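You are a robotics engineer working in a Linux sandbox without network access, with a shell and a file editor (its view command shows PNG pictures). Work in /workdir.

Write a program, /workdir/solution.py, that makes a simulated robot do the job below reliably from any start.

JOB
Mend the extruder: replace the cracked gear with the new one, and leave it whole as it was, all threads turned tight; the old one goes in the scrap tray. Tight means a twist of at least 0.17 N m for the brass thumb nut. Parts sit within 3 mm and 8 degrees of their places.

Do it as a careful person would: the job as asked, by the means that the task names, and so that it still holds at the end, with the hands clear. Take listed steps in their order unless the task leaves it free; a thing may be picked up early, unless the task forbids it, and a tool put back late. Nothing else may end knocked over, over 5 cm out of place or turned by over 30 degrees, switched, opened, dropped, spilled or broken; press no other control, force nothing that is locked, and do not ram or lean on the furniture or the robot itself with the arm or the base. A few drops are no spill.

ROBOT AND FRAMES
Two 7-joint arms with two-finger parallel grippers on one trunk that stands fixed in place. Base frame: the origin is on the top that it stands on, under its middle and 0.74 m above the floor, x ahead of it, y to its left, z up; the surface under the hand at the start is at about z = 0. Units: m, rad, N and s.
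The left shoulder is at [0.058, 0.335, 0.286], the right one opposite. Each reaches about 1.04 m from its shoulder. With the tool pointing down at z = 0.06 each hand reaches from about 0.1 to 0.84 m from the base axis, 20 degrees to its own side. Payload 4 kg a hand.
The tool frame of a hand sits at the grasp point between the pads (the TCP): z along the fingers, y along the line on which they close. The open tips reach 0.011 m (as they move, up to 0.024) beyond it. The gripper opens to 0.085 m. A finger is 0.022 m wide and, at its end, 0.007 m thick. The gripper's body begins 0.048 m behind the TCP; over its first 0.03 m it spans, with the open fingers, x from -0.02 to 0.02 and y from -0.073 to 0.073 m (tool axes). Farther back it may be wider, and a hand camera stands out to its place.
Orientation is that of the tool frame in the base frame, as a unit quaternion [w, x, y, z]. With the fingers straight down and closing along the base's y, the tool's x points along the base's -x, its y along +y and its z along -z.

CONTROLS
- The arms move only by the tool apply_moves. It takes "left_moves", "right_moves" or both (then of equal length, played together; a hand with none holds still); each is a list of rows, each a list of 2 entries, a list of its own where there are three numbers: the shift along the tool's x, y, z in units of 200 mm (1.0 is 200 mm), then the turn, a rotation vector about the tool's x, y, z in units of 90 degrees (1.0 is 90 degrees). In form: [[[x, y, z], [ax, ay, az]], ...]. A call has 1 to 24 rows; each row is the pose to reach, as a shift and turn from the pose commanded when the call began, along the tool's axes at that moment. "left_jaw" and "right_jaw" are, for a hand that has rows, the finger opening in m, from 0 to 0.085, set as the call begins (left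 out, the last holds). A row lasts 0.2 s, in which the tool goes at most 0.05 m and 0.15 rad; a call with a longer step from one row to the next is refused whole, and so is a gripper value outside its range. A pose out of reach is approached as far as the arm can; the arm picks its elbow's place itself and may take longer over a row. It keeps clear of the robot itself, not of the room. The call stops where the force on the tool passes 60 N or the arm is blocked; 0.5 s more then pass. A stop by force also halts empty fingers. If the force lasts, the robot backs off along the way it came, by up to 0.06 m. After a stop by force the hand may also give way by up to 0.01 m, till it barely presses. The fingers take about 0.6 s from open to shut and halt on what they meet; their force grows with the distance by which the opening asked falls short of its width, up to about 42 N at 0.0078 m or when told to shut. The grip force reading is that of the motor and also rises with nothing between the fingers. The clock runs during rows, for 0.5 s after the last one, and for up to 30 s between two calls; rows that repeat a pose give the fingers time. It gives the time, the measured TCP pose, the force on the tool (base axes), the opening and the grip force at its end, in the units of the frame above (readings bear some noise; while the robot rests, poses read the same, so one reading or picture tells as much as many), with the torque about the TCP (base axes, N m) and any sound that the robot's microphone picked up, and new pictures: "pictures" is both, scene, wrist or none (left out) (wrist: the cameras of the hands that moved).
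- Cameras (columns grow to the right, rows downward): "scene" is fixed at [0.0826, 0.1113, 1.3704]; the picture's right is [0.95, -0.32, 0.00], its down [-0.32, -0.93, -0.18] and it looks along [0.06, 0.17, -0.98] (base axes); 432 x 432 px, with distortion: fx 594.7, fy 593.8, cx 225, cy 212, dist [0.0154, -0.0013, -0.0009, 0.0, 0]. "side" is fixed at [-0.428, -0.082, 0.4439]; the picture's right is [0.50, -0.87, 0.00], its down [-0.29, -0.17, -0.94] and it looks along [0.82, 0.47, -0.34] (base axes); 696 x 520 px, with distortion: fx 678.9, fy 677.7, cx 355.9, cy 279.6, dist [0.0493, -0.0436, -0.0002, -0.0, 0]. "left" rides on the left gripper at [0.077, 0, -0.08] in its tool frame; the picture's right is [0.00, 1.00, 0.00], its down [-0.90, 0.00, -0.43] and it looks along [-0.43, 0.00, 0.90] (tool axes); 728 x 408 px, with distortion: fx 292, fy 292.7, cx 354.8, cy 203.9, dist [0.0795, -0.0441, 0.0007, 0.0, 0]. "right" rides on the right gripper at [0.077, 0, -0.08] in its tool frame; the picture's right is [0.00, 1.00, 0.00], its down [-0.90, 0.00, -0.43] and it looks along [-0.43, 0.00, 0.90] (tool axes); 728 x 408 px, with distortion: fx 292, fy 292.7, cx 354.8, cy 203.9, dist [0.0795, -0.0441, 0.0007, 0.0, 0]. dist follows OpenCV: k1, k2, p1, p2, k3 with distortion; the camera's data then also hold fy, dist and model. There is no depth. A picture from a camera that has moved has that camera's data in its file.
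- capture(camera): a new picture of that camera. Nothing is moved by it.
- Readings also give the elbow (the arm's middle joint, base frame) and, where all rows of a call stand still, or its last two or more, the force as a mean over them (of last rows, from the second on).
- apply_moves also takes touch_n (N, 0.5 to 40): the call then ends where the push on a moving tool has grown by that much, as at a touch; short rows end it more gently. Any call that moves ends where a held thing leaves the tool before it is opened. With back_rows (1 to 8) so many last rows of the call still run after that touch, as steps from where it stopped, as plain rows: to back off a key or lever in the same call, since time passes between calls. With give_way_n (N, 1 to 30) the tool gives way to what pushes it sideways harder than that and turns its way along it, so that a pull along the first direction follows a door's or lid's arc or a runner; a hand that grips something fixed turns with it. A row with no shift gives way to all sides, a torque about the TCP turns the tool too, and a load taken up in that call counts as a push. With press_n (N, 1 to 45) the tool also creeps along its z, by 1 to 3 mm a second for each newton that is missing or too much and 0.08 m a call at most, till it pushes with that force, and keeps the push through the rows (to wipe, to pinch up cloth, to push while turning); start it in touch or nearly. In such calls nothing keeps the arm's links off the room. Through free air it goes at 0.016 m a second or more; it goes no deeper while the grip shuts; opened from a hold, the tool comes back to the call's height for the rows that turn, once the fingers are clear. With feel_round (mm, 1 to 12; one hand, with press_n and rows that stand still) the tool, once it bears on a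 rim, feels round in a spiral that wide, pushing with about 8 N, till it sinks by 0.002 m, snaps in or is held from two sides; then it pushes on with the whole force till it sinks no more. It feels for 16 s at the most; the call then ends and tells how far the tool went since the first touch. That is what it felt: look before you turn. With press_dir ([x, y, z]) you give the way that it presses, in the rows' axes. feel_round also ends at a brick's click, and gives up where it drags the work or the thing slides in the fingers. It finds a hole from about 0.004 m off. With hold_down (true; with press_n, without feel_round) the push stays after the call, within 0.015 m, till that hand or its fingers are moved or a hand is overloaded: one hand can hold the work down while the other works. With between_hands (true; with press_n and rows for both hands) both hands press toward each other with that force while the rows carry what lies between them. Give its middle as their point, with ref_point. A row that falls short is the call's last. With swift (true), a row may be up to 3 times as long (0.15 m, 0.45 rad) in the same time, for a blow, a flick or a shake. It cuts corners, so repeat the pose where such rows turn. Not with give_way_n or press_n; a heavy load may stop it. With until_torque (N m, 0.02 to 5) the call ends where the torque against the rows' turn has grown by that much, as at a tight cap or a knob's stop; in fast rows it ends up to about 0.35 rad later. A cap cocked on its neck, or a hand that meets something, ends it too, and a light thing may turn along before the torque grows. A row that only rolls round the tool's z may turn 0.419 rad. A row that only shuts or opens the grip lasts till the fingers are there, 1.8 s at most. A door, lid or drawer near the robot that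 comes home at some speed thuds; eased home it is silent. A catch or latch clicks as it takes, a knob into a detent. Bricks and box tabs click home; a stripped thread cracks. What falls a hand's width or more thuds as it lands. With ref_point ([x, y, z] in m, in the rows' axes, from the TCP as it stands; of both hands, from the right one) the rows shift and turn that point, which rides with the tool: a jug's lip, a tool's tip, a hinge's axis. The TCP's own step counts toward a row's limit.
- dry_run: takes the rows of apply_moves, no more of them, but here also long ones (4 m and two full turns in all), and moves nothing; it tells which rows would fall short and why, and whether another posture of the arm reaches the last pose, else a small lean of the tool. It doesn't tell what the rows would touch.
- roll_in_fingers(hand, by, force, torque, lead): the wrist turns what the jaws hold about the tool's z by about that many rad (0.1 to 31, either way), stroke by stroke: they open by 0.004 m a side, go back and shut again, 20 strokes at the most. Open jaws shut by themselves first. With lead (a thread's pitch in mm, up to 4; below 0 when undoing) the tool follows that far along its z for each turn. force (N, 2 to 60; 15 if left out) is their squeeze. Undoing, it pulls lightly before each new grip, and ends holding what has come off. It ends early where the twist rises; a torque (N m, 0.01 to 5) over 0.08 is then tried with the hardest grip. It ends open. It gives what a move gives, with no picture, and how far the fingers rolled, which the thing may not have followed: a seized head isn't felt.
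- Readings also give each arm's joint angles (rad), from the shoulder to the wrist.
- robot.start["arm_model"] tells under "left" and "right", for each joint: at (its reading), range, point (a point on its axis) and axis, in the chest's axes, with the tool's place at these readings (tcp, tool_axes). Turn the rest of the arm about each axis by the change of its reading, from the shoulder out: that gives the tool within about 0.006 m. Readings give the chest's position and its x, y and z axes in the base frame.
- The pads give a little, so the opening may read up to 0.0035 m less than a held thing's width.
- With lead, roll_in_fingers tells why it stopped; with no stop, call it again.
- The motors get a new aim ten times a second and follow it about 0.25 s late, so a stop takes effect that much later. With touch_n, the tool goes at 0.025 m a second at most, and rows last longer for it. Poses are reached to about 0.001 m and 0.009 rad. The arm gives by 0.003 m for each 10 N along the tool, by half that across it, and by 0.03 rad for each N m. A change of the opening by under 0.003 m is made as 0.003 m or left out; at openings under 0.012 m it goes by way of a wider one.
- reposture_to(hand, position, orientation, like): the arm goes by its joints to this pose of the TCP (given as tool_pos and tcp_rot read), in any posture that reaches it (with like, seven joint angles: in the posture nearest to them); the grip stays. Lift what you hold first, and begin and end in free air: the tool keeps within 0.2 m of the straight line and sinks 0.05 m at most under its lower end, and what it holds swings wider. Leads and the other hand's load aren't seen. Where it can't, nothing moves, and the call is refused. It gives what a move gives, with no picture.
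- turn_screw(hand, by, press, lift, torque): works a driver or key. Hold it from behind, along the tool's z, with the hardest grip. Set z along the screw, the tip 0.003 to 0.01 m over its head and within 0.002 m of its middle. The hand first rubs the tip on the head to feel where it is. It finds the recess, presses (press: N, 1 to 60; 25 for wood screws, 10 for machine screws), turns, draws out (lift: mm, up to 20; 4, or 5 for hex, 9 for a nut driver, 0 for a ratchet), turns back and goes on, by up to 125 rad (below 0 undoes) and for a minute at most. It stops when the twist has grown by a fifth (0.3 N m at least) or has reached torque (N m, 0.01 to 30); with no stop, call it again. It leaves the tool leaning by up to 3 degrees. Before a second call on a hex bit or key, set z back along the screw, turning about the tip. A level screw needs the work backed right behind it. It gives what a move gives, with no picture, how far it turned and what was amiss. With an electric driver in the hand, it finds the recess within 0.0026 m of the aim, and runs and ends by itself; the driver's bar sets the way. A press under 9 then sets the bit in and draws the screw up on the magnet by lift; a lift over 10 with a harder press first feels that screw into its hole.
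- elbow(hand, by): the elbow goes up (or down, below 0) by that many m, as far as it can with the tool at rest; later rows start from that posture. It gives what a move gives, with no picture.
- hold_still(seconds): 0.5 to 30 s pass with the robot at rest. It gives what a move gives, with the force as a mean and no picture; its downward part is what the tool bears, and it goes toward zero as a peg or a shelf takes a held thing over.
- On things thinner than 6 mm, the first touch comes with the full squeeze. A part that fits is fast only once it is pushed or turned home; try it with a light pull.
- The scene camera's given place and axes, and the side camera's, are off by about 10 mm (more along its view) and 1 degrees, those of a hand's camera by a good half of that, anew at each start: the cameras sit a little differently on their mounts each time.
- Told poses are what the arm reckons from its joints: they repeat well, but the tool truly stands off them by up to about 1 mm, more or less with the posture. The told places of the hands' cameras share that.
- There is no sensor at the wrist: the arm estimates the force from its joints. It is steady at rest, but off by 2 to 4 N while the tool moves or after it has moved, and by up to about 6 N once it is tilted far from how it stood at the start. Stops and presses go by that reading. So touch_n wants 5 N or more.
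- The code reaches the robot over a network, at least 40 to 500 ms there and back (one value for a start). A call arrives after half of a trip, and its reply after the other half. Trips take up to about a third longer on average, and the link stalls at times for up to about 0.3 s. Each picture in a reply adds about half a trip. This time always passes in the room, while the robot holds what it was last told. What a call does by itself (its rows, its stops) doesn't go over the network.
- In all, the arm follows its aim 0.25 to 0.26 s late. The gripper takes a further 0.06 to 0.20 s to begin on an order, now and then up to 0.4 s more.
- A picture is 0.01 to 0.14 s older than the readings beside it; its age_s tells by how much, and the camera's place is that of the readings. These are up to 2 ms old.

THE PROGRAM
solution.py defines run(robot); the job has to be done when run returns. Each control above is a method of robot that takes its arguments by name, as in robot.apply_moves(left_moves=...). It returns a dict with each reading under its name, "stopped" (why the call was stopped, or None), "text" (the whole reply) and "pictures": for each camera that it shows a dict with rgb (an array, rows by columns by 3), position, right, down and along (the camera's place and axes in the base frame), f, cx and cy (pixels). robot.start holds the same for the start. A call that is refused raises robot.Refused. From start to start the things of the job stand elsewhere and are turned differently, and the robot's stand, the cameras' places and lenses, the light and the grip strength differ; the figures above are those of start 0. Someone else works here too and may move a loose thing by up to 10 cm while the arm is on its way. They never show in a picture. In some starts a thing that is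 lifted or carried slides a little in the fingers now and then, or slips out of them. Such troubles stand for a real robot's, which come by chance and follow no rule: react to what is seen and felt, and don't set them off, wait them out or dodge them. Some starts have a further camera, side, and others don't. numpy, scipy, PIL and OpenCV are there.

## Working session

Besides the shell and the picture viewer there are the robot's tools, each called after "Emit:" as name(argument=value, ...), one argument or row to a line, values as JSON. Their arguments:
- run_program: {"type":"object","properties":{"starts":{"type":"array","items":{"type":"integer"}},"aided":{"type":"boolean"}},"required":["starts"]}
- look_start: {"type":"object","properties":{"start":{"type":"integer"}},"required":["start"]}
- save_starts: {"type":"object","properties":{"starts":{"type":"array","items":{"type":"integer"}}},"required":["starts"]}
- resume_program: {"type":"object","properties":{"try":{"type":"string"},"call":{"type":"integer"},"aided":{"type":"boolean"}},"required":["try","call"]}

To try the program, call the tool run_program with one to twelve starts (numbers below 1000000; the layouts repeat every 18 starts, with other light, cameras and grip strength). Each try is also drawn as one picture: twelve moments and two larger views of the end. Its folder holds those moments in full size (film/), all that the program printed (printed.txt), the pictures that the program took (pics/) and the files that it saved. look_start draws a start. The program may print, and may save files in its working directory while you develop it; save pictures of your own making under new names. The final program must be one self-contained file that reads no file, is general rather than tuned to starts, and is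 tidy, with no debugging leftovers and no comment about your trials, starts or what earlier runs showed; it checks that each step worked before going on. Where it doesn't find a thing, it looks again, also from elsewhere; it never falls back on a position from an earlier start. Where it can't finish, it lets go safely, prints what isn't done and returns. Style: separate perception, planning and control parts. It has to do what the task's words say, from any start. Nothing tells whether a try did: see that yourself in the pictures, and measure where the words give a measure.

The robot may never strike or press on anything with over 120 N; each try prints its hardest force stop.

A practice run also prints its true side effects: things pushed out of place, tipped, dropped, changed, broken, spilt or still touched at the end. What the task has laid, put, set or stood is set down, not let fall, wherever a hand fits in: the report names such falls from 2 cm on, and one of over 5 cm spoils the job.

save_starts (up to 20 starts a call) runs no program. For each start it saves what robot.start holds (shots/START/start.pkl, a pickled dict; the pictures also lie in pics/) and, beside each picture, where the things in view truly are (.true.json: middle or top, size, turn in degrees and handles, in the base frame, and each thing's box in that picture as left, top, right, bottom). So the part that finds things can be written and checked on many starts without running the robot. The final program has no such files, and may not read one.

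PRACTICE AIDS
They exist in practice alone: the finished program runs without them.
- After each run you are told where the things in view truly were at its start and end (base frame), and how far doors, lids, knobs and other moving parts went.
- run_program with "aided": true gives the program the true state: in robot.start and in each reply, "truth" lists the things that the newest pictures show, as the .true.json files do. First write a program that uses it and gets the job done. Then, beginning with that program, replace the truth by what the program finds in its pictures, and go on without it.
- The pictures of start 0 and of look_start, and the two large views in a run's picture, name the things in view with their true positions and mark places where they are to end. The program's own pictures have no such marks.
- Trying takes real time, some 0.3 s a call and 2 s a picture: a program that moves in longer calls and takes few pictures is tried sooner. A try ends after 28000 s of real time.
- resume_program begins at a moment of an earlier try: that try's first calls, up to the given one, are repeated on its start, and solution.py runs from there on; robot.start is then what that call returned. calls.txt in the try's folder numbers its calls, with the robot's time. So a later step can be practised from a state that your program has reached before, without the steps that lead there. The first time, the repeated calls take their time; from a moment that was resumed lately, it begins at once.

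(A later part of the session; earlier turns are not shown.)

View /workdir/runs/037_start101/film.png

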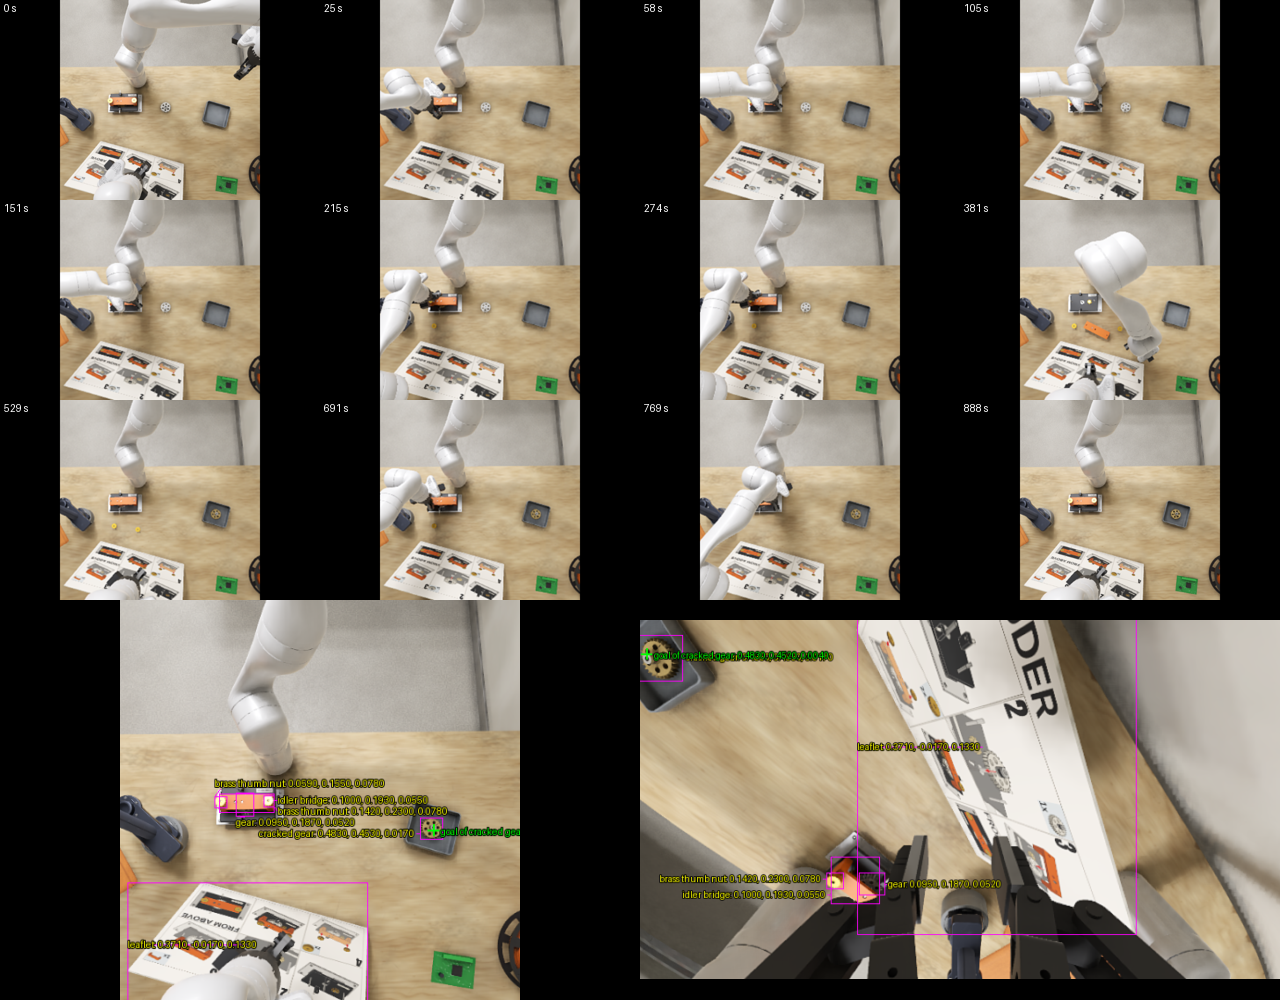

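```bash
cd /workdir && cat src/p6_bench.py && cat dev/drop.py
```

```text
# =============================================================================
# Control: handling parts
# =============================================================================

SHOVE = 0.13
"""How far from its last known place a loose thing is looked for."""


class Workbench:
    """Finds, fetches and puts down parts with either arm."""

    def __init__(self, robot):
        self.link = Link(robot)
        self.arms = {side: Arm(self.link, side) for side in ("left", "right")}
        self.planner = Planner({side: arm.shoulder for side, arm in self.arms.items()})
        self.overhead = Camera()
        self.surveyed = []
        self.extruder = self.tray = None

    # ---- looking ----

    def add(self, part, frame):
        self.planner.things.append(Thing(part, frame))
        return self.planner.things[-1]

    def standing(self):
        return [thing for thing in self.planner.things if thing.in_the_way]

    def overview(self):
        view = View(self.link.picture("scene"), self.overhead)
        if self.overhead.wood is None:
            self.overhead.learn_colours(view)
        return view

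    def remap(self):
        self.planner.space = Space()
        for view in self.surveyed:
            self.planner.space.absorb(view, self.standing())

    def elsewhere(self, part, thing=None):
        """Places that hold something other than this part."""
        places = [(np.array(start) * [1, 1, 0], radius + 0.02) for start, _, radius in self.planner.body]
        return places + [(other.frame.origin, 0.8 * min(other.part.size[:2]) / 2) for other in self.standing()
                         if other is not thing and other.part is part]

    def recall(self, part, more=()):
        """A part's pose in that one of the surveyed views, and of some more, that shows it best; or None."""
        avoid = self.elsewhere(part)
        found = best_of(search(view, part, BENCH_MIDDLE, BENCH_REACH, avoid=avoid) for view in [*self.surveyed, *more])
        return found.frame if found.score > part.doubt else None

    def spot(self, view, thing, reaches=(0.035, SHOVE)):
        """Looks for a thing on the table about its last known place."""
        for reach in reaches:
            found = locate(view, thing.part, thing.frame.origin * [1, 1, 0], reach, avoid=self.elsewhere(thing.part, thing))
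            if found:
                return found
        return None

    def look_at(self, arm, target, height, ahead=0.015):
        leans = LEANS if arm.load is None else [arm.stance[4]]
        stances, costs = self.ready(arm).vantages(arm.side, target, height, arm.balls(), ahead, leans)
        self.travel_to_any(arm, stances[np.argsort(costs + 0.1 * np.abs(stances[:, 3] - arm.stance[3]))])
        return arm.look()

    def nearest_arm(self, point, bonus=1):
        """The arm that can best hover over a point, with a bonus for a calibrated camera."""
        def cost(arm):
            costs = self.planner.vantages(arm.side, point, 0.15, hand_balls(WIDE_OPEN))[1]
            return (costs[0] if len(costs) else BARRED) - arm.camera.calibrated * bonus
        self.unhindered()
        return min(self.arms.values(), key=cost)

    def sighted_arm(self, point):
        """An arm with a calibrated camera that can hover over a point."""
        arm = self.nearest_arm(point, 2)
        for thing in self.standing():
            if not arm.camera.calibrated and thing.part in (NEW_GEAR, BRIDGE) and thing.frame.origin[2] < 0.01:
                with suppress(Blocked):
                    view = self.look_at(arm, thing.frame.origin, 0.13)
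                    found = self.spot(view, thing)
                    if found:
                        self.calibrate_on(arm, thing, view, found)
        return self.nearest_arm(point, 2 * BARRED)

    def circle(self, arm, plan):
        """Yields views from several sides.

        Each entry of the plan is a target, a height over it, and how far round the hand is to be, from 0 to 1."""
        sense = None
        for target, height, share in plan:
            stances, costs = self.ready(arm).vantages(arm.side, target, height, arm.balls())
            if not len(costs):
                continue
            fair = costs < costs[0] + 1
            low, high = stances[fair, 3].min(), stances[fair, 3].max()
            middle, half = (low + high) / 2, min(high - low, 190 * DEGREE) / 2
            sense = sense or (1 if arm.stance[3] > middle else -1)
            wanted = middle + sense * half * (1 - 2 * share)
            try:
                self.travel_to_any(arm, stances[np.argsort(costs + np.abs(stances[:, 3] - wanted))])
            except Blocked:
                continue
            yield arm.look()

    def without_twins(self, view, thing):
        """A copy of a view that hides what could be taken for a thing: others like it, and the leaflet's pictures."""
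        view = copy.copy(view)
        view.clear = view.clear.copy()
        twin = EXTRUDER if thing.part is TRAY else thing.part
        for other in self.standing():
            if other is not thing and other.part.solids in (twin.solids, LEAFLET.solids):
                view.paint(view.clear, other.hull(), 0)
        return view

    def lookouts(self, thing):
        """Yields views in which to look for a lost thing, each with the middle and the reach of what it shows.

        They are from over its last place, then from above the whole bench, then from round about."""
        last = thing.frame.origin * [1, 1, 0]
        for view in self.circle(self.nearest_arm(last), [(last, 0.2, 0), (last, 0.2, 1)]):
            yield self.without_twins(view, thing), last, 0.25
        for arm in self.arms.values():
            self.retire(arm)
        yield self.without_twins(self.overview(), thing), BENCH_MIDDLE, BENCH_REACH
        for place in self.planner.outposts(last):
            for view in self.circle(self.nearest_arm(place), [(place, 0.2, 0.5)]):
                yield self.without_twins(view, thing), place, 0.25

    def hunt(self, thing):
        """Looks for a thing that stands on the table but not where it was; returns whether it has been found."""
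        part, avoid = thing.part, self.elsewhere(thing.part, thing)
        for view, centre, reach in self.lookouts(thing):
            lead = search(view, part, centre, reach, avoid=avoid)
            if lead.score < 0.85 * part.doubt:
                continue
            place = lead.frame.origin
            for closer in self.circle(self.nearest_arm(place), [(place, 0.2, 0.5)]):
                found = locate(closer, part, place, 0.06, avoid=avoid)
                if found:
                    thing.frame = found.frame.grounded()
                    return True
        return False

    def leads(self, view, part, centre, reach, avoid):
        """Yields where a view may show a fallen part, each as a score and places along one line of sight."""
        regions = [(1.0, centre, reach, True), (0.7, self.extruder.frame.origin + PLATE_TOP * UP, 0.11, False)]
        for weight, *region in regions + [(0.7, self.tray.frame.origin, 0.07, False)] * (part is OLD_GEAR):
            found = glimpse(view, part, *region, avoid)
            eye, point = view.eye.origin, found.frame.outward(part.middle)
            places = [eye + (point - eye) * (eye[2] - z) / (eye[2] - point[2]) for z in (0.015, 0.045, 0.075, 0.1)]
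            yield weight * found.score, places[:1] + [place for place in places[1:] if self.extruder.distance(place) < 0.05]

    def track_down(self, thing, seat):
        """The pose of a part that has fallen, however it lies; that may be on `seat`, if one is given."""
        def odds(points):
            return (0.4 + 0.6 * self.planner.vacant(points)) * ramp(np.linalg.norm(points - thing.frame.origin, axis=-1), 1.2, 0.2)

        part, leads, followed, doubtful = thing.part, [], [], [Sighting(thing.frame, 0.0)]
        for count, (lookout, centre, reach) in enumerate(self.lookouts(thing)):
            leads += self.leads(lookout, part, centre, reach, followed)
            score, places = max(leads, key=lambda lead: lead[0] * odds(np.array(lead[1])).max())
            if score < (0.15 if count else 0.5):
                continue
            target = np.mean(places, 0)
            leads = [lead for lead in leads if level_distance(np.mean(lead[1], 0), target) > 0.012]
            plan = [(target, max(0.13 - target[2], 0.1), share) for share in (0, 0.5, 1)]
            views = list(self.circle(self.sighted_arm(target), plan))
            if seat and sum(sits_at(view, part, seat) for view in views) > 1:
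                return seat
            if len(views) > 1:
                doubtful.append(find_posture([self.without_twins(view, thing) for view in views], part, places, odds))
                if doubtful[-1].score > part.sure:
                    break
            followed.append((target, part.radius))
        if best_of(doubtful).score < 0.4 * part.sure:
            raise Trouble(f"the {part.name} is nowhere to be seen")
        return best_of(doubtful).frame

    def calibrate_on(self, arm, thing, view, sighting):
        """Views a thing from several more sides, to learn where it is and how the hand's camera sits.

        Returns the views if that has worked."""
        calibration = Calibration(arm.camera, thing.part)
        calibration.add(view, sighting)
        thing.frame = calibration.frame
        plan = ((0, 0.13, 0), (0.05, 0.06, 0), (-0.05, 0.06, 0), (0, 0.08, 0.5), (-0.05, 0.06, 1), (0.05, 0.06, 1))
        for view in self.circle(arm, [(thing.frame.outward([x, 0, thing.part.size[2]]), *rest) for x, *rest in plan]):
            calibration.add(view, self.spot(view, thing, (0.035,)))
            thing.frame = calibration.frame
        if not calibration.finish():
            return []
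        thing.frame = calibration.frame
        return calibration.views

    # ---- moving ----

    def ready(self, arm):
        """Gets the other arm out of this one's way, and returns the planner, up to date."""
        for other in self.arms.values():
            if other is not arm:
                self.retire(other)
        self.planner.limbs = {side: each.limbs() for side, each in self.arms.items()}
        return self.planner

    def unhindered(self):
        """The planner, for steps before which the other arm will be out of the way."""
        self.planner.limbs = {side: [] for side in self.arms}
        return self.planner

    def retire(self, arm):
        if np.linalg.norm(arm.stance[:3] - arm.rest[:3]) > 0.01:
            self.planner.limbs = {side: each.limbs() for side, each in self.arms.items()}
            rest = arm.rest.copy()
            rest[3] += np.clip(arm.stance[3] - rest[3], -np.pi, 0)
            self.take_route(arm, rest)

    def take_route(self, arm, end, jaw=None, then=()):
        arm.tuck_elbow()
        roadmap = self.planner.roadmap(arm.side, arm.stance, end, arm.balls(max(jaw or 0, arm.opening)), bool(arm.load))
        for route in itertools.islice(iter(roadmap.best, None), 9):
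            miss = arm.first_miss([*route, *then])
            if miss is None:
                return arm.go(route, jaw, tucked=True)
            if any(passes(between(end, stance, 0.01, 0.1), miss) for stance in then):
                self.planner.refused[arm.side].append(miss)
                break
            roadmap.shun(miss)
        raise Blocked(f"the {arm.side} hand has no way there")

    def travel(self, arm, end, jaw=None, then=()):
        """Takes a hand to a stance, if it can go on from there through the stances in `then`."""
        self.ready(arm)
        self.take_route(arm, end, jaw, then)

    def travel_to_any(self, arm, ends):
        for end in [*ends[:1], *ends[2:30:9]]:
            try:
                return self.travel(arm, end)
            except Blocked:
                continue
        raise Blocked(f"the {arm.side} hand has no way there")

    # ---- taking and putting ----

    def ranked(self, options):
        """Grips or pinches, best first, with a preference for an arm whose camera is calibrated."""
        return sorted(options, key=lambda option: option.cost + (not self.arms[option.side].camera.calibrated))

    def grips(self, part, places, **choices):
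        return self.ranked(self.unhindered().grips(part, places, **choices))

    def hover(self, thing, grips):
        """Brings a hand over a thing with the first of the grips that it can reach."""
        for grip in grips[:4]:
            arm = self.arms[grip.side]
            low = grip_stance(thing.part, thing.frame.origin, grip.yaws[0], grip.lean)
            try:
                self.travel(arm, raised(low, HOVER), thing.part.width + FINGER_ROOM, then=[low])
            except Blocked:
                continue
            return arm, grip
        raise Blocked(f"no hand reaches the {thing.part.name}")

    def grasp(self, arm, thing, grip):
        """Comes down on an upright thing and shuts the fingers; returns whether they hold it."""
        part, yaw = thing.part, grip.yaws[0]
        if part.long:
            yaw += wrap(thing.frame.yaw - yaw, np.pi)
        low = grip_stance(part, thing.frame.origin, yaw, grip.lean)
        arm.go([raised(low, part.size[2] - part.tip_height + 0.015)])
        if not arm.close_on(low, part.width):
            return False
        arm.take_measured(thing)
        return True

    def fetch(self, thing, choose):
        """Lifts a loose thing off the table with the best of the grips that `choose` gives for where it lies."""
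        misses = 0
        for _ in range(12):
            grips = choose()
            if not grips:
                return None, None
            arm, grip = self.hover(thing, grips)
            view = arm.look()
            found = self.spot(view, thing)
            if found:
                before, thing.frame = thing.frame, found.frame.grounded()
                turned = thing.part.long and abs(wrap(thing.frame.yaw - before.yaw)) > 8 * DEGREE
                if not arm.camera.calibrated:
                    self.calibrate_on(arm, thing, view, found)
                    continue
                if turned or level_distance(before.origin, thing.frame.origin) > 0.012:
                    continue
                if self.grasp(arm, thing, grip):
                    arm.go([raised(arm.stance, LIFT)])
                    return arm, grip
            misses += 1
            if misses > 1 or not (found or self.hunt(thing)):
                self.recover(thing)
        raise Trouble(f"the {thing.part.name} could not be picked up")

    def set_down(self, arm, place, yaw, lean):
        """Lowers the held part onto a place and lets go; returns False if it finds no footing there."""
        thing = arm.load
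        low = laying_stance(thing.part, arm.in_hand, arm.opening, place, yaw, lean)
        back = np.r_[-0.05 * thing.part.long * tool_frame(low).axes[:, 2], 0, 0]
        self.travel(arm, raised(low, LIFT), then=[low, low + back, raised(low + back, HOVER - back[2])])
        if not 0 < arm.descend(raised(low, -0.008)) < 0.024:
            arm.go([raised(low, LIFT)])
            return False
        arm.release()
        thing.frame = thing.frame.shifted((place[2] - thing.part.lowest(thing.frame)) * UP)
        if back.any():
            arm.move(between(arm.stance, arm.stance + back, 0.005, 1))
        arm.go([raised(arm.stance, low[2] + HOVER - arm.stance[2])])
        return True

    def lay_aside(self, arm, holds, near=None, shun=()):
        """Puts the held part on a bare place that suits this hold and the next; returns whether there was one."""
        thing, tried = arm.load, list(shun)
        near = self.extruder.frame.origin if near is None else near
        while arm.load and len(tried) < len(shun) + 5:
            found = self.unhindered().parking(thing, holds, near, arm.stance[3], tried)
            if found is None:
                break
            frame, yaw = found
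            tried.append(frame.origin)
            try:
                self.set_down(arm, frame.origin, yaw, holds[0].stance[4])
            except Blocked:
                if not arm.load:
                    raise
        return arm.load is None

    def park(self, arm, next_holds=(), near=None, shun=()):
        """Stands the held part on the table, if it can be at a place that suits the holds that come next."""
        hold = arm.hold_at(np.clip(level_lean(arm.in_hand), -35 * DEGREE, 35 * DEGREE))
        if not (self.lay_aside(arm, [hold, *next_holds], near, shun) or self.lay_aside(arm, [hold], near)
                or self.lay_aside(arm, [arm.hold_at(0.0)], near)):
            raise Trouble(f"there is no place to put the {arm.load.part.name} down")

    def fetch_for(self, thing, place, spare_lean, **choices):
        """Lifts a loose thing with a grip that serves at `place` too.

        If none does, or only one that leans over `spare_lean` more than needed there, it moves the thing nearer first."""
        ideals = self.grips(thing.part, [place], **choices)
        if not ideals:
            raise Trouble(f"no hand reaches the place for the {thing.part.name}")
        ideal = ideals[0]

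        def suited():
            return [grip for grip in self.grips(thing.part, [(thing.frame, [thing]), place], **choices)
                    if abs(grip.lean) <= abs(ideal.lean) + spare_lean and grip.cost < ideal.cost + 6]

        for _ in range(3):
            arm, grip = self.fetch(thing, suited)
            if arm:
                return arm, grip
            arm, _ = self.fetch(thing, lambda: self.grips(thing.part, [(thing.frame, [thing])]))
            if not arm:
                break
            lead = ideal.yaws[0] - place[0].yaw if thing.part.long else None
            self.park(arm, [Hold.plain(ideal.side, thing.part, ideal.lean, lead)], place[0].origin)
        raise Trouble(f"no hand can bring the {thing.part.name} to its place")

    # ---- the scrap tray ----

    def tray_floor(self):
        return self.tray.frame.shifted(TRAY_FLOOR * UP), [self.tray]

    def scrapped(self, thing):
        middle = self.tray.frame.inward(thing.frame.outward(thing.part.middle))
        inside = (np.abs(middle) < [0.042, 0.042, 0.024]).all()
        return thing.part is OLD_GEAR and thing.in_the_way and bool(inside)

    def see_tray(self, arm):
        """Measures the tray's place anew; returns the view."""
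        for _ in range(4):
            view = self.look_at(arm, self.tray.frame.origin, 0.12 if arm.load else 0.16, ahead=0.045)
            if arm.load:
                view.paint(view.clear, Thing(arm.load.part, arm.frame.carry(arm.in_hand)).box(0.003), 0)
            found = self.spot(view, self.tray, (SHOVE,))
            if not found:
                self.hunt(self.tray)
                continue
            before, self.tray.frame = self.tray.frame, found.frame
            if level_distance(before.origin, found.frame.origin) < 0.03:
                return view
        raise Trouble("the scrap tray could not be measured")

    def discard(self, arm):
        """Lays the held gear in the tray, or else on the way there; returns whether it is then seen in the tray."""
        gear, hold = arm.load, arm.hold_at(arm.stance[4])
        if self.unhindered().delivery(hold, arm.opening, self.tray)[1] < BARRED / 4:
            with suppress(Blocked):
                self.see_tray(arm)
                yaw, _ = self.planner.delivery(hold, arm.opening, self.tray, arm.stance[3])
                self.set_down(arm, self.tray_floor()[0].origin, yaw, hold.stance[4])
        if arm.load:
            grips = self.grips(gear.part, [self.tray_floor()])
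            onward = [Hold.plain(grip.side, gear.part, grip.lean) for grip in grips[:1]]
            midway = (self.extruder.frame.origin + self.tray.frame.origin) / 2
            if not self.lay_aside(arm, [hold, *onward], midway):
                self.park(arm, near=midway)
            return False
        found = search(self.see_tray(arm), GEAR, self.tray_floor()[0].origin, 0.04, on_table=False)
        if found.score > GEAR.doubt:
            gear.frame = found.frame
        return found.score > GEAR.doubt and self.scrapped(gear)

    # ---- after a fall ----

    def recover(self, thing, seat=None):
        """Finds a fallen part and stands it on the table, unless it has landed on `seat`; returns whether it has.

        The cracked gear is not stood up, but put in the tray as it lies."""
        part, failed = thing.part, []
        scrap = part is OLD_GEAR
        for _ in range(14):
            try:
                self.empty_hands(thing)
                frame = thing.frame = self.track_down(thing, seat)
                thing.in_the_way = True
                if self.scrapped(thing):
                    return False
                upright, on_table = frame.tilt < 14 * DEGREE, part.lowest(frame) < 0.008
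                if upright and seat and level_distance(frame.origin, seat.origin) < 0.004 \
                        and -0.009 < frame.origin[2] - seat.origin[2] < 0.005:
                    thing.frame = seat
                    return True
                if upright and on_table and self.stands_free(thing):
                    thing.frame = frame.grounded()
                    return False
                pinches = self.ranked(self.unhindered().pinches(thing, failed, self.tray if scrap else None))
                if on_table and (not pinches or pinches[0].tight or len(failed) % 3 == 2) and self.drag(thing, failed):
                    continue
                arm = self.pinch(thing, pinches, failed)
                if arm:
                    failed = []
                    if not scrap:
                        self.turn_up(arm)
                    elif self.discard(arm):
                        return False
            except (Dropped, Blocked):
                continue
        raise Trouble(f"the {part.name} could not be stood up again")

    def stands_free(self, thing):
        gaps = [other.distance(thing.footprint()).min() for other in self.standing() if other is not thing]
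        grips = self.unhindered().grips(thing.part, [(thing.frame, [thing])])
        return min(gaps) > 0.02 and bool(grips) and grips[0].cost < 3

    def empty_hands(self, thing):
        """Puts a part down that is still between the fingers after it has slipped."""
        for arm in self.arms.values():
            if arm.fumbled:
                arm.fumbled = False
                arm.set_jaw(SHUT)
                if arm.opening > 0.005:
                    arm.take(thing, arm.in_hand)
                if not arm.ease_up(0.02) and arm.load:
                    arm.release()
                    arm.go([raised(arm.stance, 0.03)])
            if arm.load:
                self.park(arm)

    def approach(self, pinches, failed):
        """Brings a hand over the first of the pinches that it can reach, and returns that; those tried join `failed`."""
        for pinch in [*pinches[:1], *pinches[1:20:3]]:
            failed.append(pinch.stance)
            try:
                jaw = pinch.width and pinch.width + FINGER_ROOM
                self.travel(self.arms[pinch.side], raised(pinch.stance, HOVER), jaw, then=[pinch.stance])
            except Blocked:
                continue
            return pinch
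        return None

    def pinch(self, thing, pinches, failed):
        """Lifts a part that lies anyhow; returns the arm that holds it, or None."""
        pinch = self.approach(pinches, failed)
        arm = pinch and self.arms[pinch.side]
        if arm and arm.close_on(pinch.stance, pinch.width, slack=0.004):
            arm.take(thing, arm.frame.relate(thing.frame))
            if arm.ease_up(HOVER):
                return arm
            arm.release()
            arm.go([raised(pinch.stance, HOVER)])
        return None

    def drag(self, thing, failed):
        """Draws a part on the table into the open under the shut fingertips; returns whether it got at it."""
        pinches, shift = self.unhindered().drags(thing, failed)
        pinch = self.approach(pinches, failed)
        if pinch:
            arm = self.arms[pinch.side]
            if 0 < arm.descend(raised(pinch.stance, -0.03)) < 0.034:
                arm.press([arm.stance] * 2 + [*between(arm.stance, arm.stance + np.r_[shift, 0, 0], 0.005, 1)], 5)
            arm.go([raised(arm.stance, HOVER)])
        return bool(pinch)

    def turn_up(self, arm):
        """Lets go of a part at a lean from which it falls upright, or from its head onto its side.

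        If no lean does that, it is laid where a hand can take it at a steeper one."""
        level, now, tilt = level_lean(arm.in_hand), arm.stance[4], arm.frame.carry(arm.in_hand).tilt
        goal, slack = arm.load.part.next_rest(tilt)
        wanted = level - np.sign(level) * goal
        for most in np.array([45, 35, 55, 60, 25, 10]) * DEGREE:
            lean = np.clip(wanted, -most, min(most, STEEP_LEANS[-1]))
            if abs(lean - wanted) < slack and self.lay_aside(arm, [arm.hold_at(lean)]):
                return
        hold = replace(arm.hold_at(now), lead=yaw_lead(arm.in_hand, now))
        topward, swing = hold.lead + np.pi * (wrap(level - now) > 0), tilt - goal - slack
        for end, side in itertools.product(np.array([-35, 25, -48, 38]) * DEGREE, self.arms):
            stance = np.array([0, 0, hold.stance[2], 0, end - np.sign(end) * swing])
            if self.lay_aside(arm, [hold, Hold(side, stance, topward + np.pi * (end > 0))]):
                return
        if not self.lay_aside(arm, [arm.hold_at(np.clip(level, -TIPPED, TIPPED))]):
            self.park(arm)



# ---- injected drops ----
DROP_P = 0.22
_mv = Arm.move
def _mv2(self, stances, jaw=None, strained=False, **o):
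    names = []; f = _sys._getframe(1)
    while f: names.append(f.f_code.co_name); f = f.f_back
    rng = _S.setdefault('rng', np.random.default_rng(int(_time.time() * 1000) % 100000))
    if self.load and names[0] == 'go' and _S.get(self.load.part.name, 0) < 2 and rng.random() < (0.03 if 'recover' in names else DROP_P * (2 if self.load.part is NEW_GEAR else 1)):
        _S[self.load.part.name] = _S.get(self.load.part.name, 0) + 1
        k = rng.integers(1, len(stances) + 1); name = self.load.part.name; side = self.side
        here = self.stance if k == 1 else stances[k - 2]
        _mv(self, list(stances[:k - 1]) + [here + rng.uniform(0.5, 1) * (stances[k - 1] - here)], jaw)
        rot = rng.uniform(-1, 1, 3) * [0.3, 0.6, 0] * (rng.random() < 0.6)
        rows = [[[0, 0, -0.1 * min(s * 3, 1) * bool(rot.any())], (rot * s / (np.pi / 2)).tolist()] for s in np.arange(1, 6) / 5]
        if self.link.first_shortfall(side, rows) is not None: rows = [[[0, 0, 0], [0, 0, 0]]]; rot = rot * 0
        back = self.stance
        self.link.act('apply_moves', **{side + '_moves': rows})
        _log('INJECT', name, self.frame.origin, (rot / DEGREE).round())
        for j in (self.held_width + 0.006, 0.0): self.link.act('apply_moves', **{side + '_moves': [[[0, 0, 0], [0, 0, 0]]], side + '_jaw': j})
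        if rot.any(): self.link.act('apply_moves', **{side + '_moves': [[(np.array(r[0]) * s).tolist(), (np.array(r[1]) * s).tolist()] for r in rows_from(self.frame, [back]) for s in np.arange(1, 7) / 6]})
        return _mv(self, [back], 0.0)
    return _mv(self, stances, jaw, strained, **o)
Arm.move = _mv2
```

Emit:
run_program(
  starts=[300,301,302,304,305,306,307,308,309,310,311,313],
  aided=true,
)

```text
start 300: the program ran to its end; ended at 892 s after 455 calls; force stops 0; side effects: none; picture: runs/038_start300/film.png
truly, at the start (base frame, m): gear middle [0.321, 0.417, 0.013], turned 56.0 degrees; idler bridge middle [0.085, 0.183, 0.055], turned -136.0 degrees; brass thumb nut middle [0.125, 0.222, 0.078], turned -136.0 degrees; brass thumb nut middle [0.045, 0.145, 0.078], turned -136.0 degrees; cracked gear middle [0.079, 0.178, 0.052], turned -136.0 degrees; tray top [0.4, 0.537, 0.004], turned -117.0 degrees; leaflet middle [0.403, 0.181, 0.133], turned -133.0 degrees; scrap tray middle [0.4, 0.537, 0.015], turned -117.0 degrees
truly, at the end (base frame, m): gear middle [0.079, 0.178, 0.052], turned 44.0 degrees; idler bridge middle [0.084, 0.184, 0.055], turned -136.0 degrees; brass thumb nut middle [0.125, 0.222, 0.078], turned 75.0 degrees; brass thumb nut middle [0.045, 0.145, 0.079], turned -56.0 degrees; cracked gear middle [0.4, 0.537, 0.017], turned 5.0 degrees; tray top [0.4, 0.537, 0.004], turned -117.0 degrees; leaflet middle [0.403, 0.181, 0.133], turned -133.0 degrees
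(82) TROUBLE Dropped the thumb nut slipped out of the fingers
(97) VERDICT recovered thumb nut from 82  0.97/t0/z0
(455) real 1746 s, cpu 56 s, calls 455, pictures 63

start 301: the program ran to its end; ended at 832 s after 438 calls; force stops 0; side effects: none; picture: runs/038_start301/film.png
truly, at the start (base frame, m): gear middle [0.278, 0.334, 0.013], turned 109.0 degrees; idler bridge middle [0.067, 0.166, 0.055], turned -133.0 degrees; brass thumb nut middle [0.105, 0.207, 0.078], turned -133.0 degrees; brass thumb nut middle [0.029, 0.125, 0.078], turned -133.0 degrees; cracked gear middle [0.062, 0.16, 0.052], turned -133.0 degrees; tray top [0.241, 0.474, 0.004], turned -36.0 degrees; leaflet middle [0.353, 0.138, 0.133], turned -132.0 degrees; scrap tray middle [0.241, 0.474, 0.015], turned -36.0 degrees; orange filament spool middle [0.807, 0.436, 0.032], turned 162.0 degrees
truly, at the end (base frame, m): gear middle [0.062, 0.161, 0.052], turned 89.0 degrees; idler bridge middle [0.067, 0.167, 0.055], turned -133.0 degrees; brass thumb nut middle [0.105, 0.207, 0.078], turned 137.0 degrees; brass thumb nut middle [0.029, 0.125, 0.078], turned -135.0 degrees; cracked gear middle [0.24, 0.473, 0.017], turned 143.0 degrees; tray top [0.241, 0.474, 0.004], turned -36.0 degrees; leaflet middle [0.353, 0.138, 0.133], turned -132.0 degrees
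(342) VERDICT recovered thumb nut from 327  0.94/t0/z1
(438) real 1629 s, cpu 36 s, calls 438, pictures 62

start 302: the program ran to its end; ended at 1050 s after 434 calls; force stops 0; side effects: none; picture: runs/038_start302/film.png
truly, at the start (base frame, m): gear middle [0.193, 0.335, 0.013], turned 122.0 degrees; idler bridge middle [0.111, 0.221, 0.055], turned -138.0 degrees; brass thumb nut middle [0.153, 0.258, 0.078], turned -138.0 degrees; brass thumb nut middle [0.07, 0.183, 0.078], turned -138.0 degrees; cracked gear middle [0.106, 0.215, 0.052], turned -138.0 degrees; tray top [0.462, 0.517, 0.004], turned -111.0 degrees; leaflet middle [0.443, 0.073, 0.133], turned -130.0 degrees; scrap tray middle [0.462, 0.517, 0.015], turned -111.0 degrees
truly, at the end (base frame, m): gear middle [0.105, 0.216, 0.052], turned 14.0 degrees; idler bridge middle [0.111, 0.221, 0.055], turned -138.0 degrees; brass thumb nut middle [0.153, 0.258, 0.078], turned 42.0 degrees; brass thumb nut middle [0.07, 0.183, 0.078], turned 82.0 degrees; cracked gear middle [0.461, 0.518, 0.017], turned -141.0 degrees; tray top [0.462, 0.517, 0.004], turned -111.0 degrees; leaflet middle [0.443, 0.073, 0.133], turned -130.0 degrees
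(434) real 1985 s, cpu 32 s, calls 434, pictures 64

start 304: the program ran to its end; ended at 704 s after 341 calls; force stops 0; side effects: none; picture: runs/038_start304/film.png
truly, at the start (base frame, m): gear middle [0.286, 0.322, 0.013], turned -24.0 degrees; idler bridge middle [0.082, 0.17, 0.055], turned -134.0 degrees; brass thumb nut middle [0.121, 0.21, 0.078], turned -134.0 degrees; brass thumb nut middle [0.043, 0.13, 0.078], turned -134.0 degrees; cracked gear middle [0.076, 0.164, 0.052], turned -134.0 degrees; tray top [0.298, 0.477, 0.004], turned -50.0 degrees; leaflet middle [0.436, 0.014, 0.133], turned -140.0 degrees; scrap tray middle [0.298, 0.477, 0.015], turned -50.0 degrees
truly, at the end (base frame, m): gear middle [0.076, 0.165, 0.052], turned -37.0 degrees; idler bridge middle [0.081, 0.17, 0.055], turned -134.0 degrees; brass thumb nut middle [0.121, 0.21, 0.078], turned -165.0 degrees; brass thumb nut middle [0.043, 0.13, 0.079], turned -87.0 degrees; cracked gear middle [0.297, 0.477, 0.017], turned 138.0 degrees; tray top [0.298, 0.477, 0.004], turned -50.0 degrees; leaflet middle [0.436, 0.014, 0.133], turned -140.0 degrees
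(341) real 1315 s, cpu 24 s, calls 341, pictures 50

start 305: the program ran to its end; ended at 812 s after 397 calls; force stops 0; side effects: none; picture: runs/038_start305/film.png
truly, at the start (base frame, m): gear middle [0.218, 0.37, 0.013], turned -134.0 degrees; idler bridge middle [0.13, 0.196, 0.055], turned -141.0 degrees; brass thumb nut middle [0.173, 0.232, 0.078], turned -141.0 degrees; brass thumb nut middle [0.087, 0.16, 0.078], turned -141.0 degrees; cracked gear middle [0.124, 0.191, 0.052], turned -141.0 degrees; tray top [0.543, 0.424, 0.004], turned -159.0 degrees; leaflet middle [0.297, 0.098, 0.133], turned -145.0 degrees; scrap tray middle [0.543, 0.424, 0.015], turned -159.0 degrees
truly, at the end (base frame, m): gear middle [0.124, 0.191, 0.052], turned -153.0 degrees; idler bridge middle [0.13, 0.196, 0.055], turned -141.0 degrees; brass thumb nut middle [0.173, 0.232, 0.078], turned -129.0 degrees; brass thumb nut middle [0.087, 0.16, 0.079], turned -77.0 degrees; cracked gear middle [0.543, 0.424, 0.017], turned -146.0 degrees; tray top [0.543, 0.424, 0.004], turned -159.0 degrees; leaflet middle [0.297, 0.098, 0.133], turned -145.0 degrees
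(397) real 1572 s, cpu 32 s, calls 397, pictures 62

start 306: the program ran to its end; ended at 739 s after 398 calls; force stops 0; side effects: none; picture: runs/038_start306/film.png
truly, at the start (base frame, m): gear middle [0.214, 0.373, 0.013], turned 35.0 degrees; idler bridge middle [0.115, 0.212, 0.055], turned -137.0 degrees; brass thumb nut middle [0.156, 0.25, 0.078], turned -137.0 degrees; brass thumb nut middle [0.074, 0.173, 0.078], turned -137.0 degrees; cracked gear middle [0.109, 0.206, 0.052], turned -137.0 degrees; tray top [0.499, 0.463, 0.004], turned -125.0 degrees; leaflet middle [0.416, 0.049, 0.133], turned -127.0 degrees; scrap tray middle [0.499, 0.463, 0.015], turned -125.0 degrees
truly, at the end (base frame, m): gear middle [0.11, 0.206, 0.052], turned 57.0 degrees; idler bridge middle [0.115, 0.212, 0.055], turned -137.0 degrees; brass thumb nut middle [0.156, 0.25, 0.078], turned 39.0 degrees; brass thumb nut middle [0.074, 0.173, 0.079], turned -128.0 degrees; cracked gear middle [0.496, 0.464, 0.017], turned -149.0 degrees; tray top [0.499, 0.463, 0.004], turned -125.0 degrees; leaflet middle [0.416, 0.049, 0.133], turned -127.0 degrees
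(398) real 1436 s, cpu 31 s, calls 398, pictures 58

start 307: the program ran to its end; ended at 691 s after 341 calls; force stops 0; side effects: none; picture: runs/038_start307/film.png
truly, at the start (base frame, m): gear middle [0.224, 0.301, 0.013], turned 129.0 degrees; idler bridge middle [0.043, 0.148, 0.055], turned -129.0 degrees; brass thumb nut middle [0.078, 0.192, 0.078], turned -129.0 degrees; brass thumb nut middle [0.007, 0.105, 0.078], turned -129.0 degrees; cracked gear middle [0.038, 0.142, 0.052], turned -129.0 degrees; tray top [0.239, 0.458, 0.004], turned 11.0 degrees; leaflet middle [0.399, 0.039, 0.133], turned -124.0 degrees; scrap tray middle [0.239, 0.458, 0.015], turned 11.0 degrees
truly, at the end (base frame, m): gear middle [0.037, 0.142, 0.052], turned 133.0 degrees; idler bridge middle [0.043, 0.148, 0.055], turned -129.0 degrees; brass thumb nut middle [0.078, 0.192, 0.078], turned -171.0 degrees; brass thumb nut middle [0.007, 0.105, 0.079], turned -70.0 degrees; cracked gear middle [0.237, 0.459, 0.017], turned 153.0 degrees; tray top [0.239, 0.458, 0.004], turned 11.0 degrees; leaflet middle [0.399, 0.039, 0.133], turned -124.0 degrees
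(341) real 1300 s, cpu 25 s, calls 341, pictures 48

start 308: the program ran to its end; ended at 795 s after 387 calls; force stops 0; side effects: none; picture: runs/038_start308/film.png
truly, at the start (base frame, m): gear middle [0.217, -0.046, 0.013], turned 86.0 degrees; idler bridge middle [0.108, 0.161, 0.055], turned 93.0 degrees; brass thumb nut middle [0.111, 0.105, 0.078], turned 93.0 degrees; brass thumb nut middle [0.106, 0.217, 0.078], turned 93.0 degrees; cracked gear middle [0.108, 0.169, 0.052], turned 93.0 degrees; tray top [0.107, -0.182, 0.004], turned -160.0 degrees
truly, at the end (base frame, m): gear middle [0.108, 0.17, 0.052], turned 79.0 degrees; idler bridge middle [0.108, 0.162, 0.055], turned 92.0 degrees; brass thumb nut middle [0.111, 0.105, 0.078], turned 108.0 degrees; brass thumb nut middle [0.106, 0.217, 0.078], turned -77.0 degrees; cracked gear middle [0.109, -0.179, 0.017], turned 110.0 degrees; tray top [0.107, -0.182, 0.004], turned -160.0 degrees; orange t-shirt middle [0.008, 0.687, 0.002], its own corners (two of the hem, then the upper outer ends) [[0.232, 0.864, 0.002], [0.247, 0.531, 0.002], [-0.095, 0.43, 0.003], [-0.118, 0.934, 0.003]], the middle of its top edge [-0.194, 0.678, 0.002], 100% lying open
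(387) real 1571 s, cpu 24 s, calls 387, pictures 50

start 309: the program ran to its end; ended at 745 s after 382 calls; force stops 0; side effects: none; picture: runs/038_start309/film.png
truly, at the start (base frame, m): gear middle [0.231, 0.235, 0.013], turned -16.0 degrees; idler bridge middle [0.07, 0.167, 0.055], turned -134.0 degrees; brass thumb nut middle [0.108, 0.207, 0.078], turned -134.0 degrees; brass thumb nut middle [0.031, 0.126, 0.078], turned -134.0 degrees; cracked gear middle [0.064, 0.161, 0.052], turned -134.0 degrees; tray top [0.171, 0.445, 0.004], turned -127.0 degrees; leaflet middle [0.351, -0.022, 0.133], turned -150.0 degrees; scrap tray middle [0.171, 0.445, 0.015], turned -127.0 degrees
truly, at the end (base frame, m): gear middle [0.064, 0.161, 0.052], turned -21.0 degrees; idler bridge middle [0.07, 0.167, 0.055], turned -134.0 degrees; brass thumb nut middle [0.108, 0.207, 0.078], turned 90.0 degrees; brass thumb nut middle [0.031, 0.126, 0.078], turned -62.0 degrees; cracked gear middle [0.17, 0.446, 0.017], turned 171.0 degrees; tray top [0.171, 0.445, 0.004], turned -127.0 degrees; leaflet middle [0.351, -0.022, 0.133], turned -150.0 degrees
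(382) real 1436 s, cpu 25 s, calls 382, pictures 51

start 310: the program ran to its end; ended at 666 s after 353 calls; force stops 0; side effects: none; picture: runs/038_start310/film.png
truly, at the start (base frame, m): gear middle [0.322, 0.285, 0.013], turned -19.0 degrees; idler bridge middle [0.105, 0.2, 0.055], turned -137.0 degrees; brass thumb nut middle [0.146, 0.238, 0.078], turned -137.0 degrees; brass thumb nut middle [0.065, 0.161, 0.078], turned -137.0 degrees; cracked gear middle [0.099, 0.194, 0.052], turned -137.0 degrees; tray top [0.205, 0.404, 0.004], turned 66.0 degrees; leaflet middle [0.475, 0.076, 0.133], turned -128.0 degrees; scrap tray middle [0.205, 0.404, 0.015], turned 66.0 degrees
truly, at the end (base frame, m): gear middle [0.1, 0.194, 0.052], turned -107.0 degrees; idler bridge middle [0.105, 0.2, 0.055], turned -137.0 degrees; brass thumb nut middle [0.146, 0.238, 0.078], turned 107.0 degrees; brass thumb nut middle [0.065, 0.161, 0.078], turned -72.0 degrees; cracked gear middle [0.205, 0.404, 0.017], turned -126.0 degrees; tray top [0.205, 0.404, 0.004], turned 66.0 degrees; leaflet middle [0.475, 0.076, 0.133], turned -128.0 degrees
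(353) real 1294 s, cpu 23 s, calls 353, pictures 50

start 311: the program ran to its end; ended at 767 s after 338 calls; force stops 0; side effects: none; picture: runs/038_start311/film.png
truly, at the start (base frame, m): gear middle [0.259, 0.295, 0.013], turned 175.0 degrees; idler bridge middle [0.149, 0.212, 0.055], turned -140.0 degrees; brass thumb nut middle [0.192, 0.248, 0.078], turned -140.0 degrees; brass thumb nut middle [0.107, 0.175, 0.078], turned -140.0 degrees; cracked gear middle [0.143, 0.207, 0.052], turned -140.0 degrees; tray top [0.361, 0.421, 0.004], turned -105.0 degrees; leaflet middle [0.317, 0.098, 0.133], turned -135.0 degrees; scrap tray middle [0.361, 0.421, 0.015], turned -105.0 degrees
truly, at the end (base frame, m): gear middle [0.144, 0.206, 0.052], turned 153.0 degrees; idler bridge middle [0.149, 0.212, 0.055], turned -139.0 degrees; brass thumb nut middle [0.192, 0.248, 0.078], turned 105.0 degrees; brass thumb nut middle [0.107, 0.175, 0.079], turned -49.0 degrees; cracked gear middle [0.36, 0.421, 0.017], turned -106.0 degrees; tray top [0.361, 0.421, 0.004], turned -105.0 degrees; leaflet middle [0.317, 0.098, 0.133], turned -135.0 degrees
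(338) real 1423 s, cpu 24 s, calls 338, pictures 48

start 313: the program ran to its end; ended at 890 s after 430 calls; force stops 0; side effects: none; picture: runs/038_start313/film.png
truly, at the start (base frame, m): gear middle [0.124, 0.066, 0.013], turned 128.0 degrees; idler bridge middle [0.088, 0.19, 0.055], turned 97.0 degrees; brass thumb nut middle [0.094, 0.135, 0.078], turned 97.0 degrees; brass thumb nut middle [0.081, 0.246, 0.078], turned 97.0 degrees; cracked gear middle [0.087, 0.198, 0.052], turned 97.0 degrees; tray top [0.122, -0.196, 0.004], turned 91.0 degrees; scrap tray middle [0.122, -0.196, 0.015], turned 91.0 degrees
truly, at the end (base frame, m): gear middle [0.086, 0.198, 0.052], turned 30.0 degrees; idler bridge middle [0.088, 0.191, 0.055], turned 97.0 degrees; brass thumb nut middle [0.094, 0.135, 0.078], turned 135.0 degrees; brass thumb nut middle [0.081, 0.246, 0.079], turned 76.0 degrees; cracked gear middle [0.123, -0.195, 0.017], turned 150.0 degrees; tray top [0.122, -0.196, 0.004], turned 91.0 degrees
(430) real 1763 s, cpu 24 s, calls 430, pictures 52
```

```bash
cd /workdir && cd dev && python lg.py 038_start301 312 332 | cut -c1-260
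```

```text
#312 t607.7 r play<swing<tighten n5 j0.035 p[0.0307 0.1254 0.0994] y68.8 l-0.1 o0.0348 g0 F[0.0, -0.3, 0.5] q7 -0.95 e-0.12
#314 t609.6 elbow tuck_elbow<tighten<screw_on n0 {'hand': 'right', 'by': 0.3} p[0.0305 0.1255 0.0997] y68.6 l-0.1 o0.0348 g0 F[0.7, 0.1, -0.2] q7 -0.61 e-0.04
 still 0.88 308 313 true [-134.0] [-135.0]
#315 t611.0 r play<swing<screw_on n4 j0.035 p[0.0309 0.1259 0.0996] y51.7 l0.0 o0.0348 g0 F[-0.1, 0.1, 1.4] q7 -0.71 e-0.00
#316 t611.8 r go<screw_on<put_nut_on n1 p[0.0302 0.1256 0.1301] y51.8 l-0.1 o0.0348 g0 F[-0.1, 0.6, -0.2] q7 -0.72 e-0.00
=== step 9 begins after call 316
#318 t615.5 r go<travel<hover n9 j0.035 p[-0.0519 0.2067 0.098 ] y-3.6 l-0.1 o0.0348 g0 F[-0.2, 0.4, -0.3] q7 -1.77 e0.01
 search thumb nut reach 0.035 score 0.84 [-0.0523 0.2063 0. ]
 locate thumb nut 0.71 [-0.0524 0.2067 0. ] ERR [0.6 0.7 0. ] yaw 0.0 
#320 t616.6 r go<grasp<fetch n2 p[-0.0515 0.2068 0.0529] y-2.9 l0.2 o0.0348 g0 F[1.1, 0.2, 1.0] q7 -1.79 e0.00
#321 t618.4 r descend<close_on<grasp n6 p[-0.0523 0.2065 0.0277] y-2.9 l-0.2 o0.0348 g0 F[0.1, 0.7, 0.7] q7 -1.82 e-0.00
#322 t619.7 r set_jaw<close_on<grasp n1 j0.0 p[-0.0522 0.2064 0.0277] y-3.4 l-0.2 o0.0000 g36 F[0.1, 0.6, 0.8] q7 -1.83 e-0.00
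#323 t621.0 r set_jaw<close_on<grasp n1 j0.035 p[-0.0524 0.207 0.0285] y-3.4 l-0.2 o0.0348 g0 F[0.6, 0.7, -0.7] q7 -1.83 e-0.00
#324 t622.7 r go<close_on<grasp n2 p[-0.0528 0.2067 0.0967] y-2.9 l0.2 o0.0348 g0 F[0.9, 0.0, 0.3] q7 -1.82 e-0.00
#326 t623.6 r go<travel<hover n1 j0.035 p[-0.0529 0.2068 0.0977] y-2.9 l-0.2 o0.0348 g0 F[0.1, 1.0, 1.1] q7 -1.82 e-0.00
 search thumb nut reach 0.035 score 0.00 [-0.0761 0.2073 0. ]
 locate thumb nut NONE
 search thumb nut reach 0.13 score 0.06 [0.0399 0.1959 0. ]
 locate thumb nut NONE
#329 t625.8 r go<travel<travel_to_any n3 p[-0.0472 0.205 0.2002] y-3.6 l-0.1 o0.0348 g0 F[-0.2, 0.9, 0.7] q7 -1.82 e-0.00
 search thumb nut reach 0.25 score 0.92 [-0.1264 0.1559 0. ]
 search thumb nut reach 0.11 score 0.17 [0.0123 0.1047 0.038 ]
#332 t628.5 r go<travel<travel_to_any n3 p[-0.0967 0.1605 0.1299] y5.4 l10.2 o0.0348 g0 F[-0.6, -0.8, 0.8] q7 -1.62 e-0.03
```

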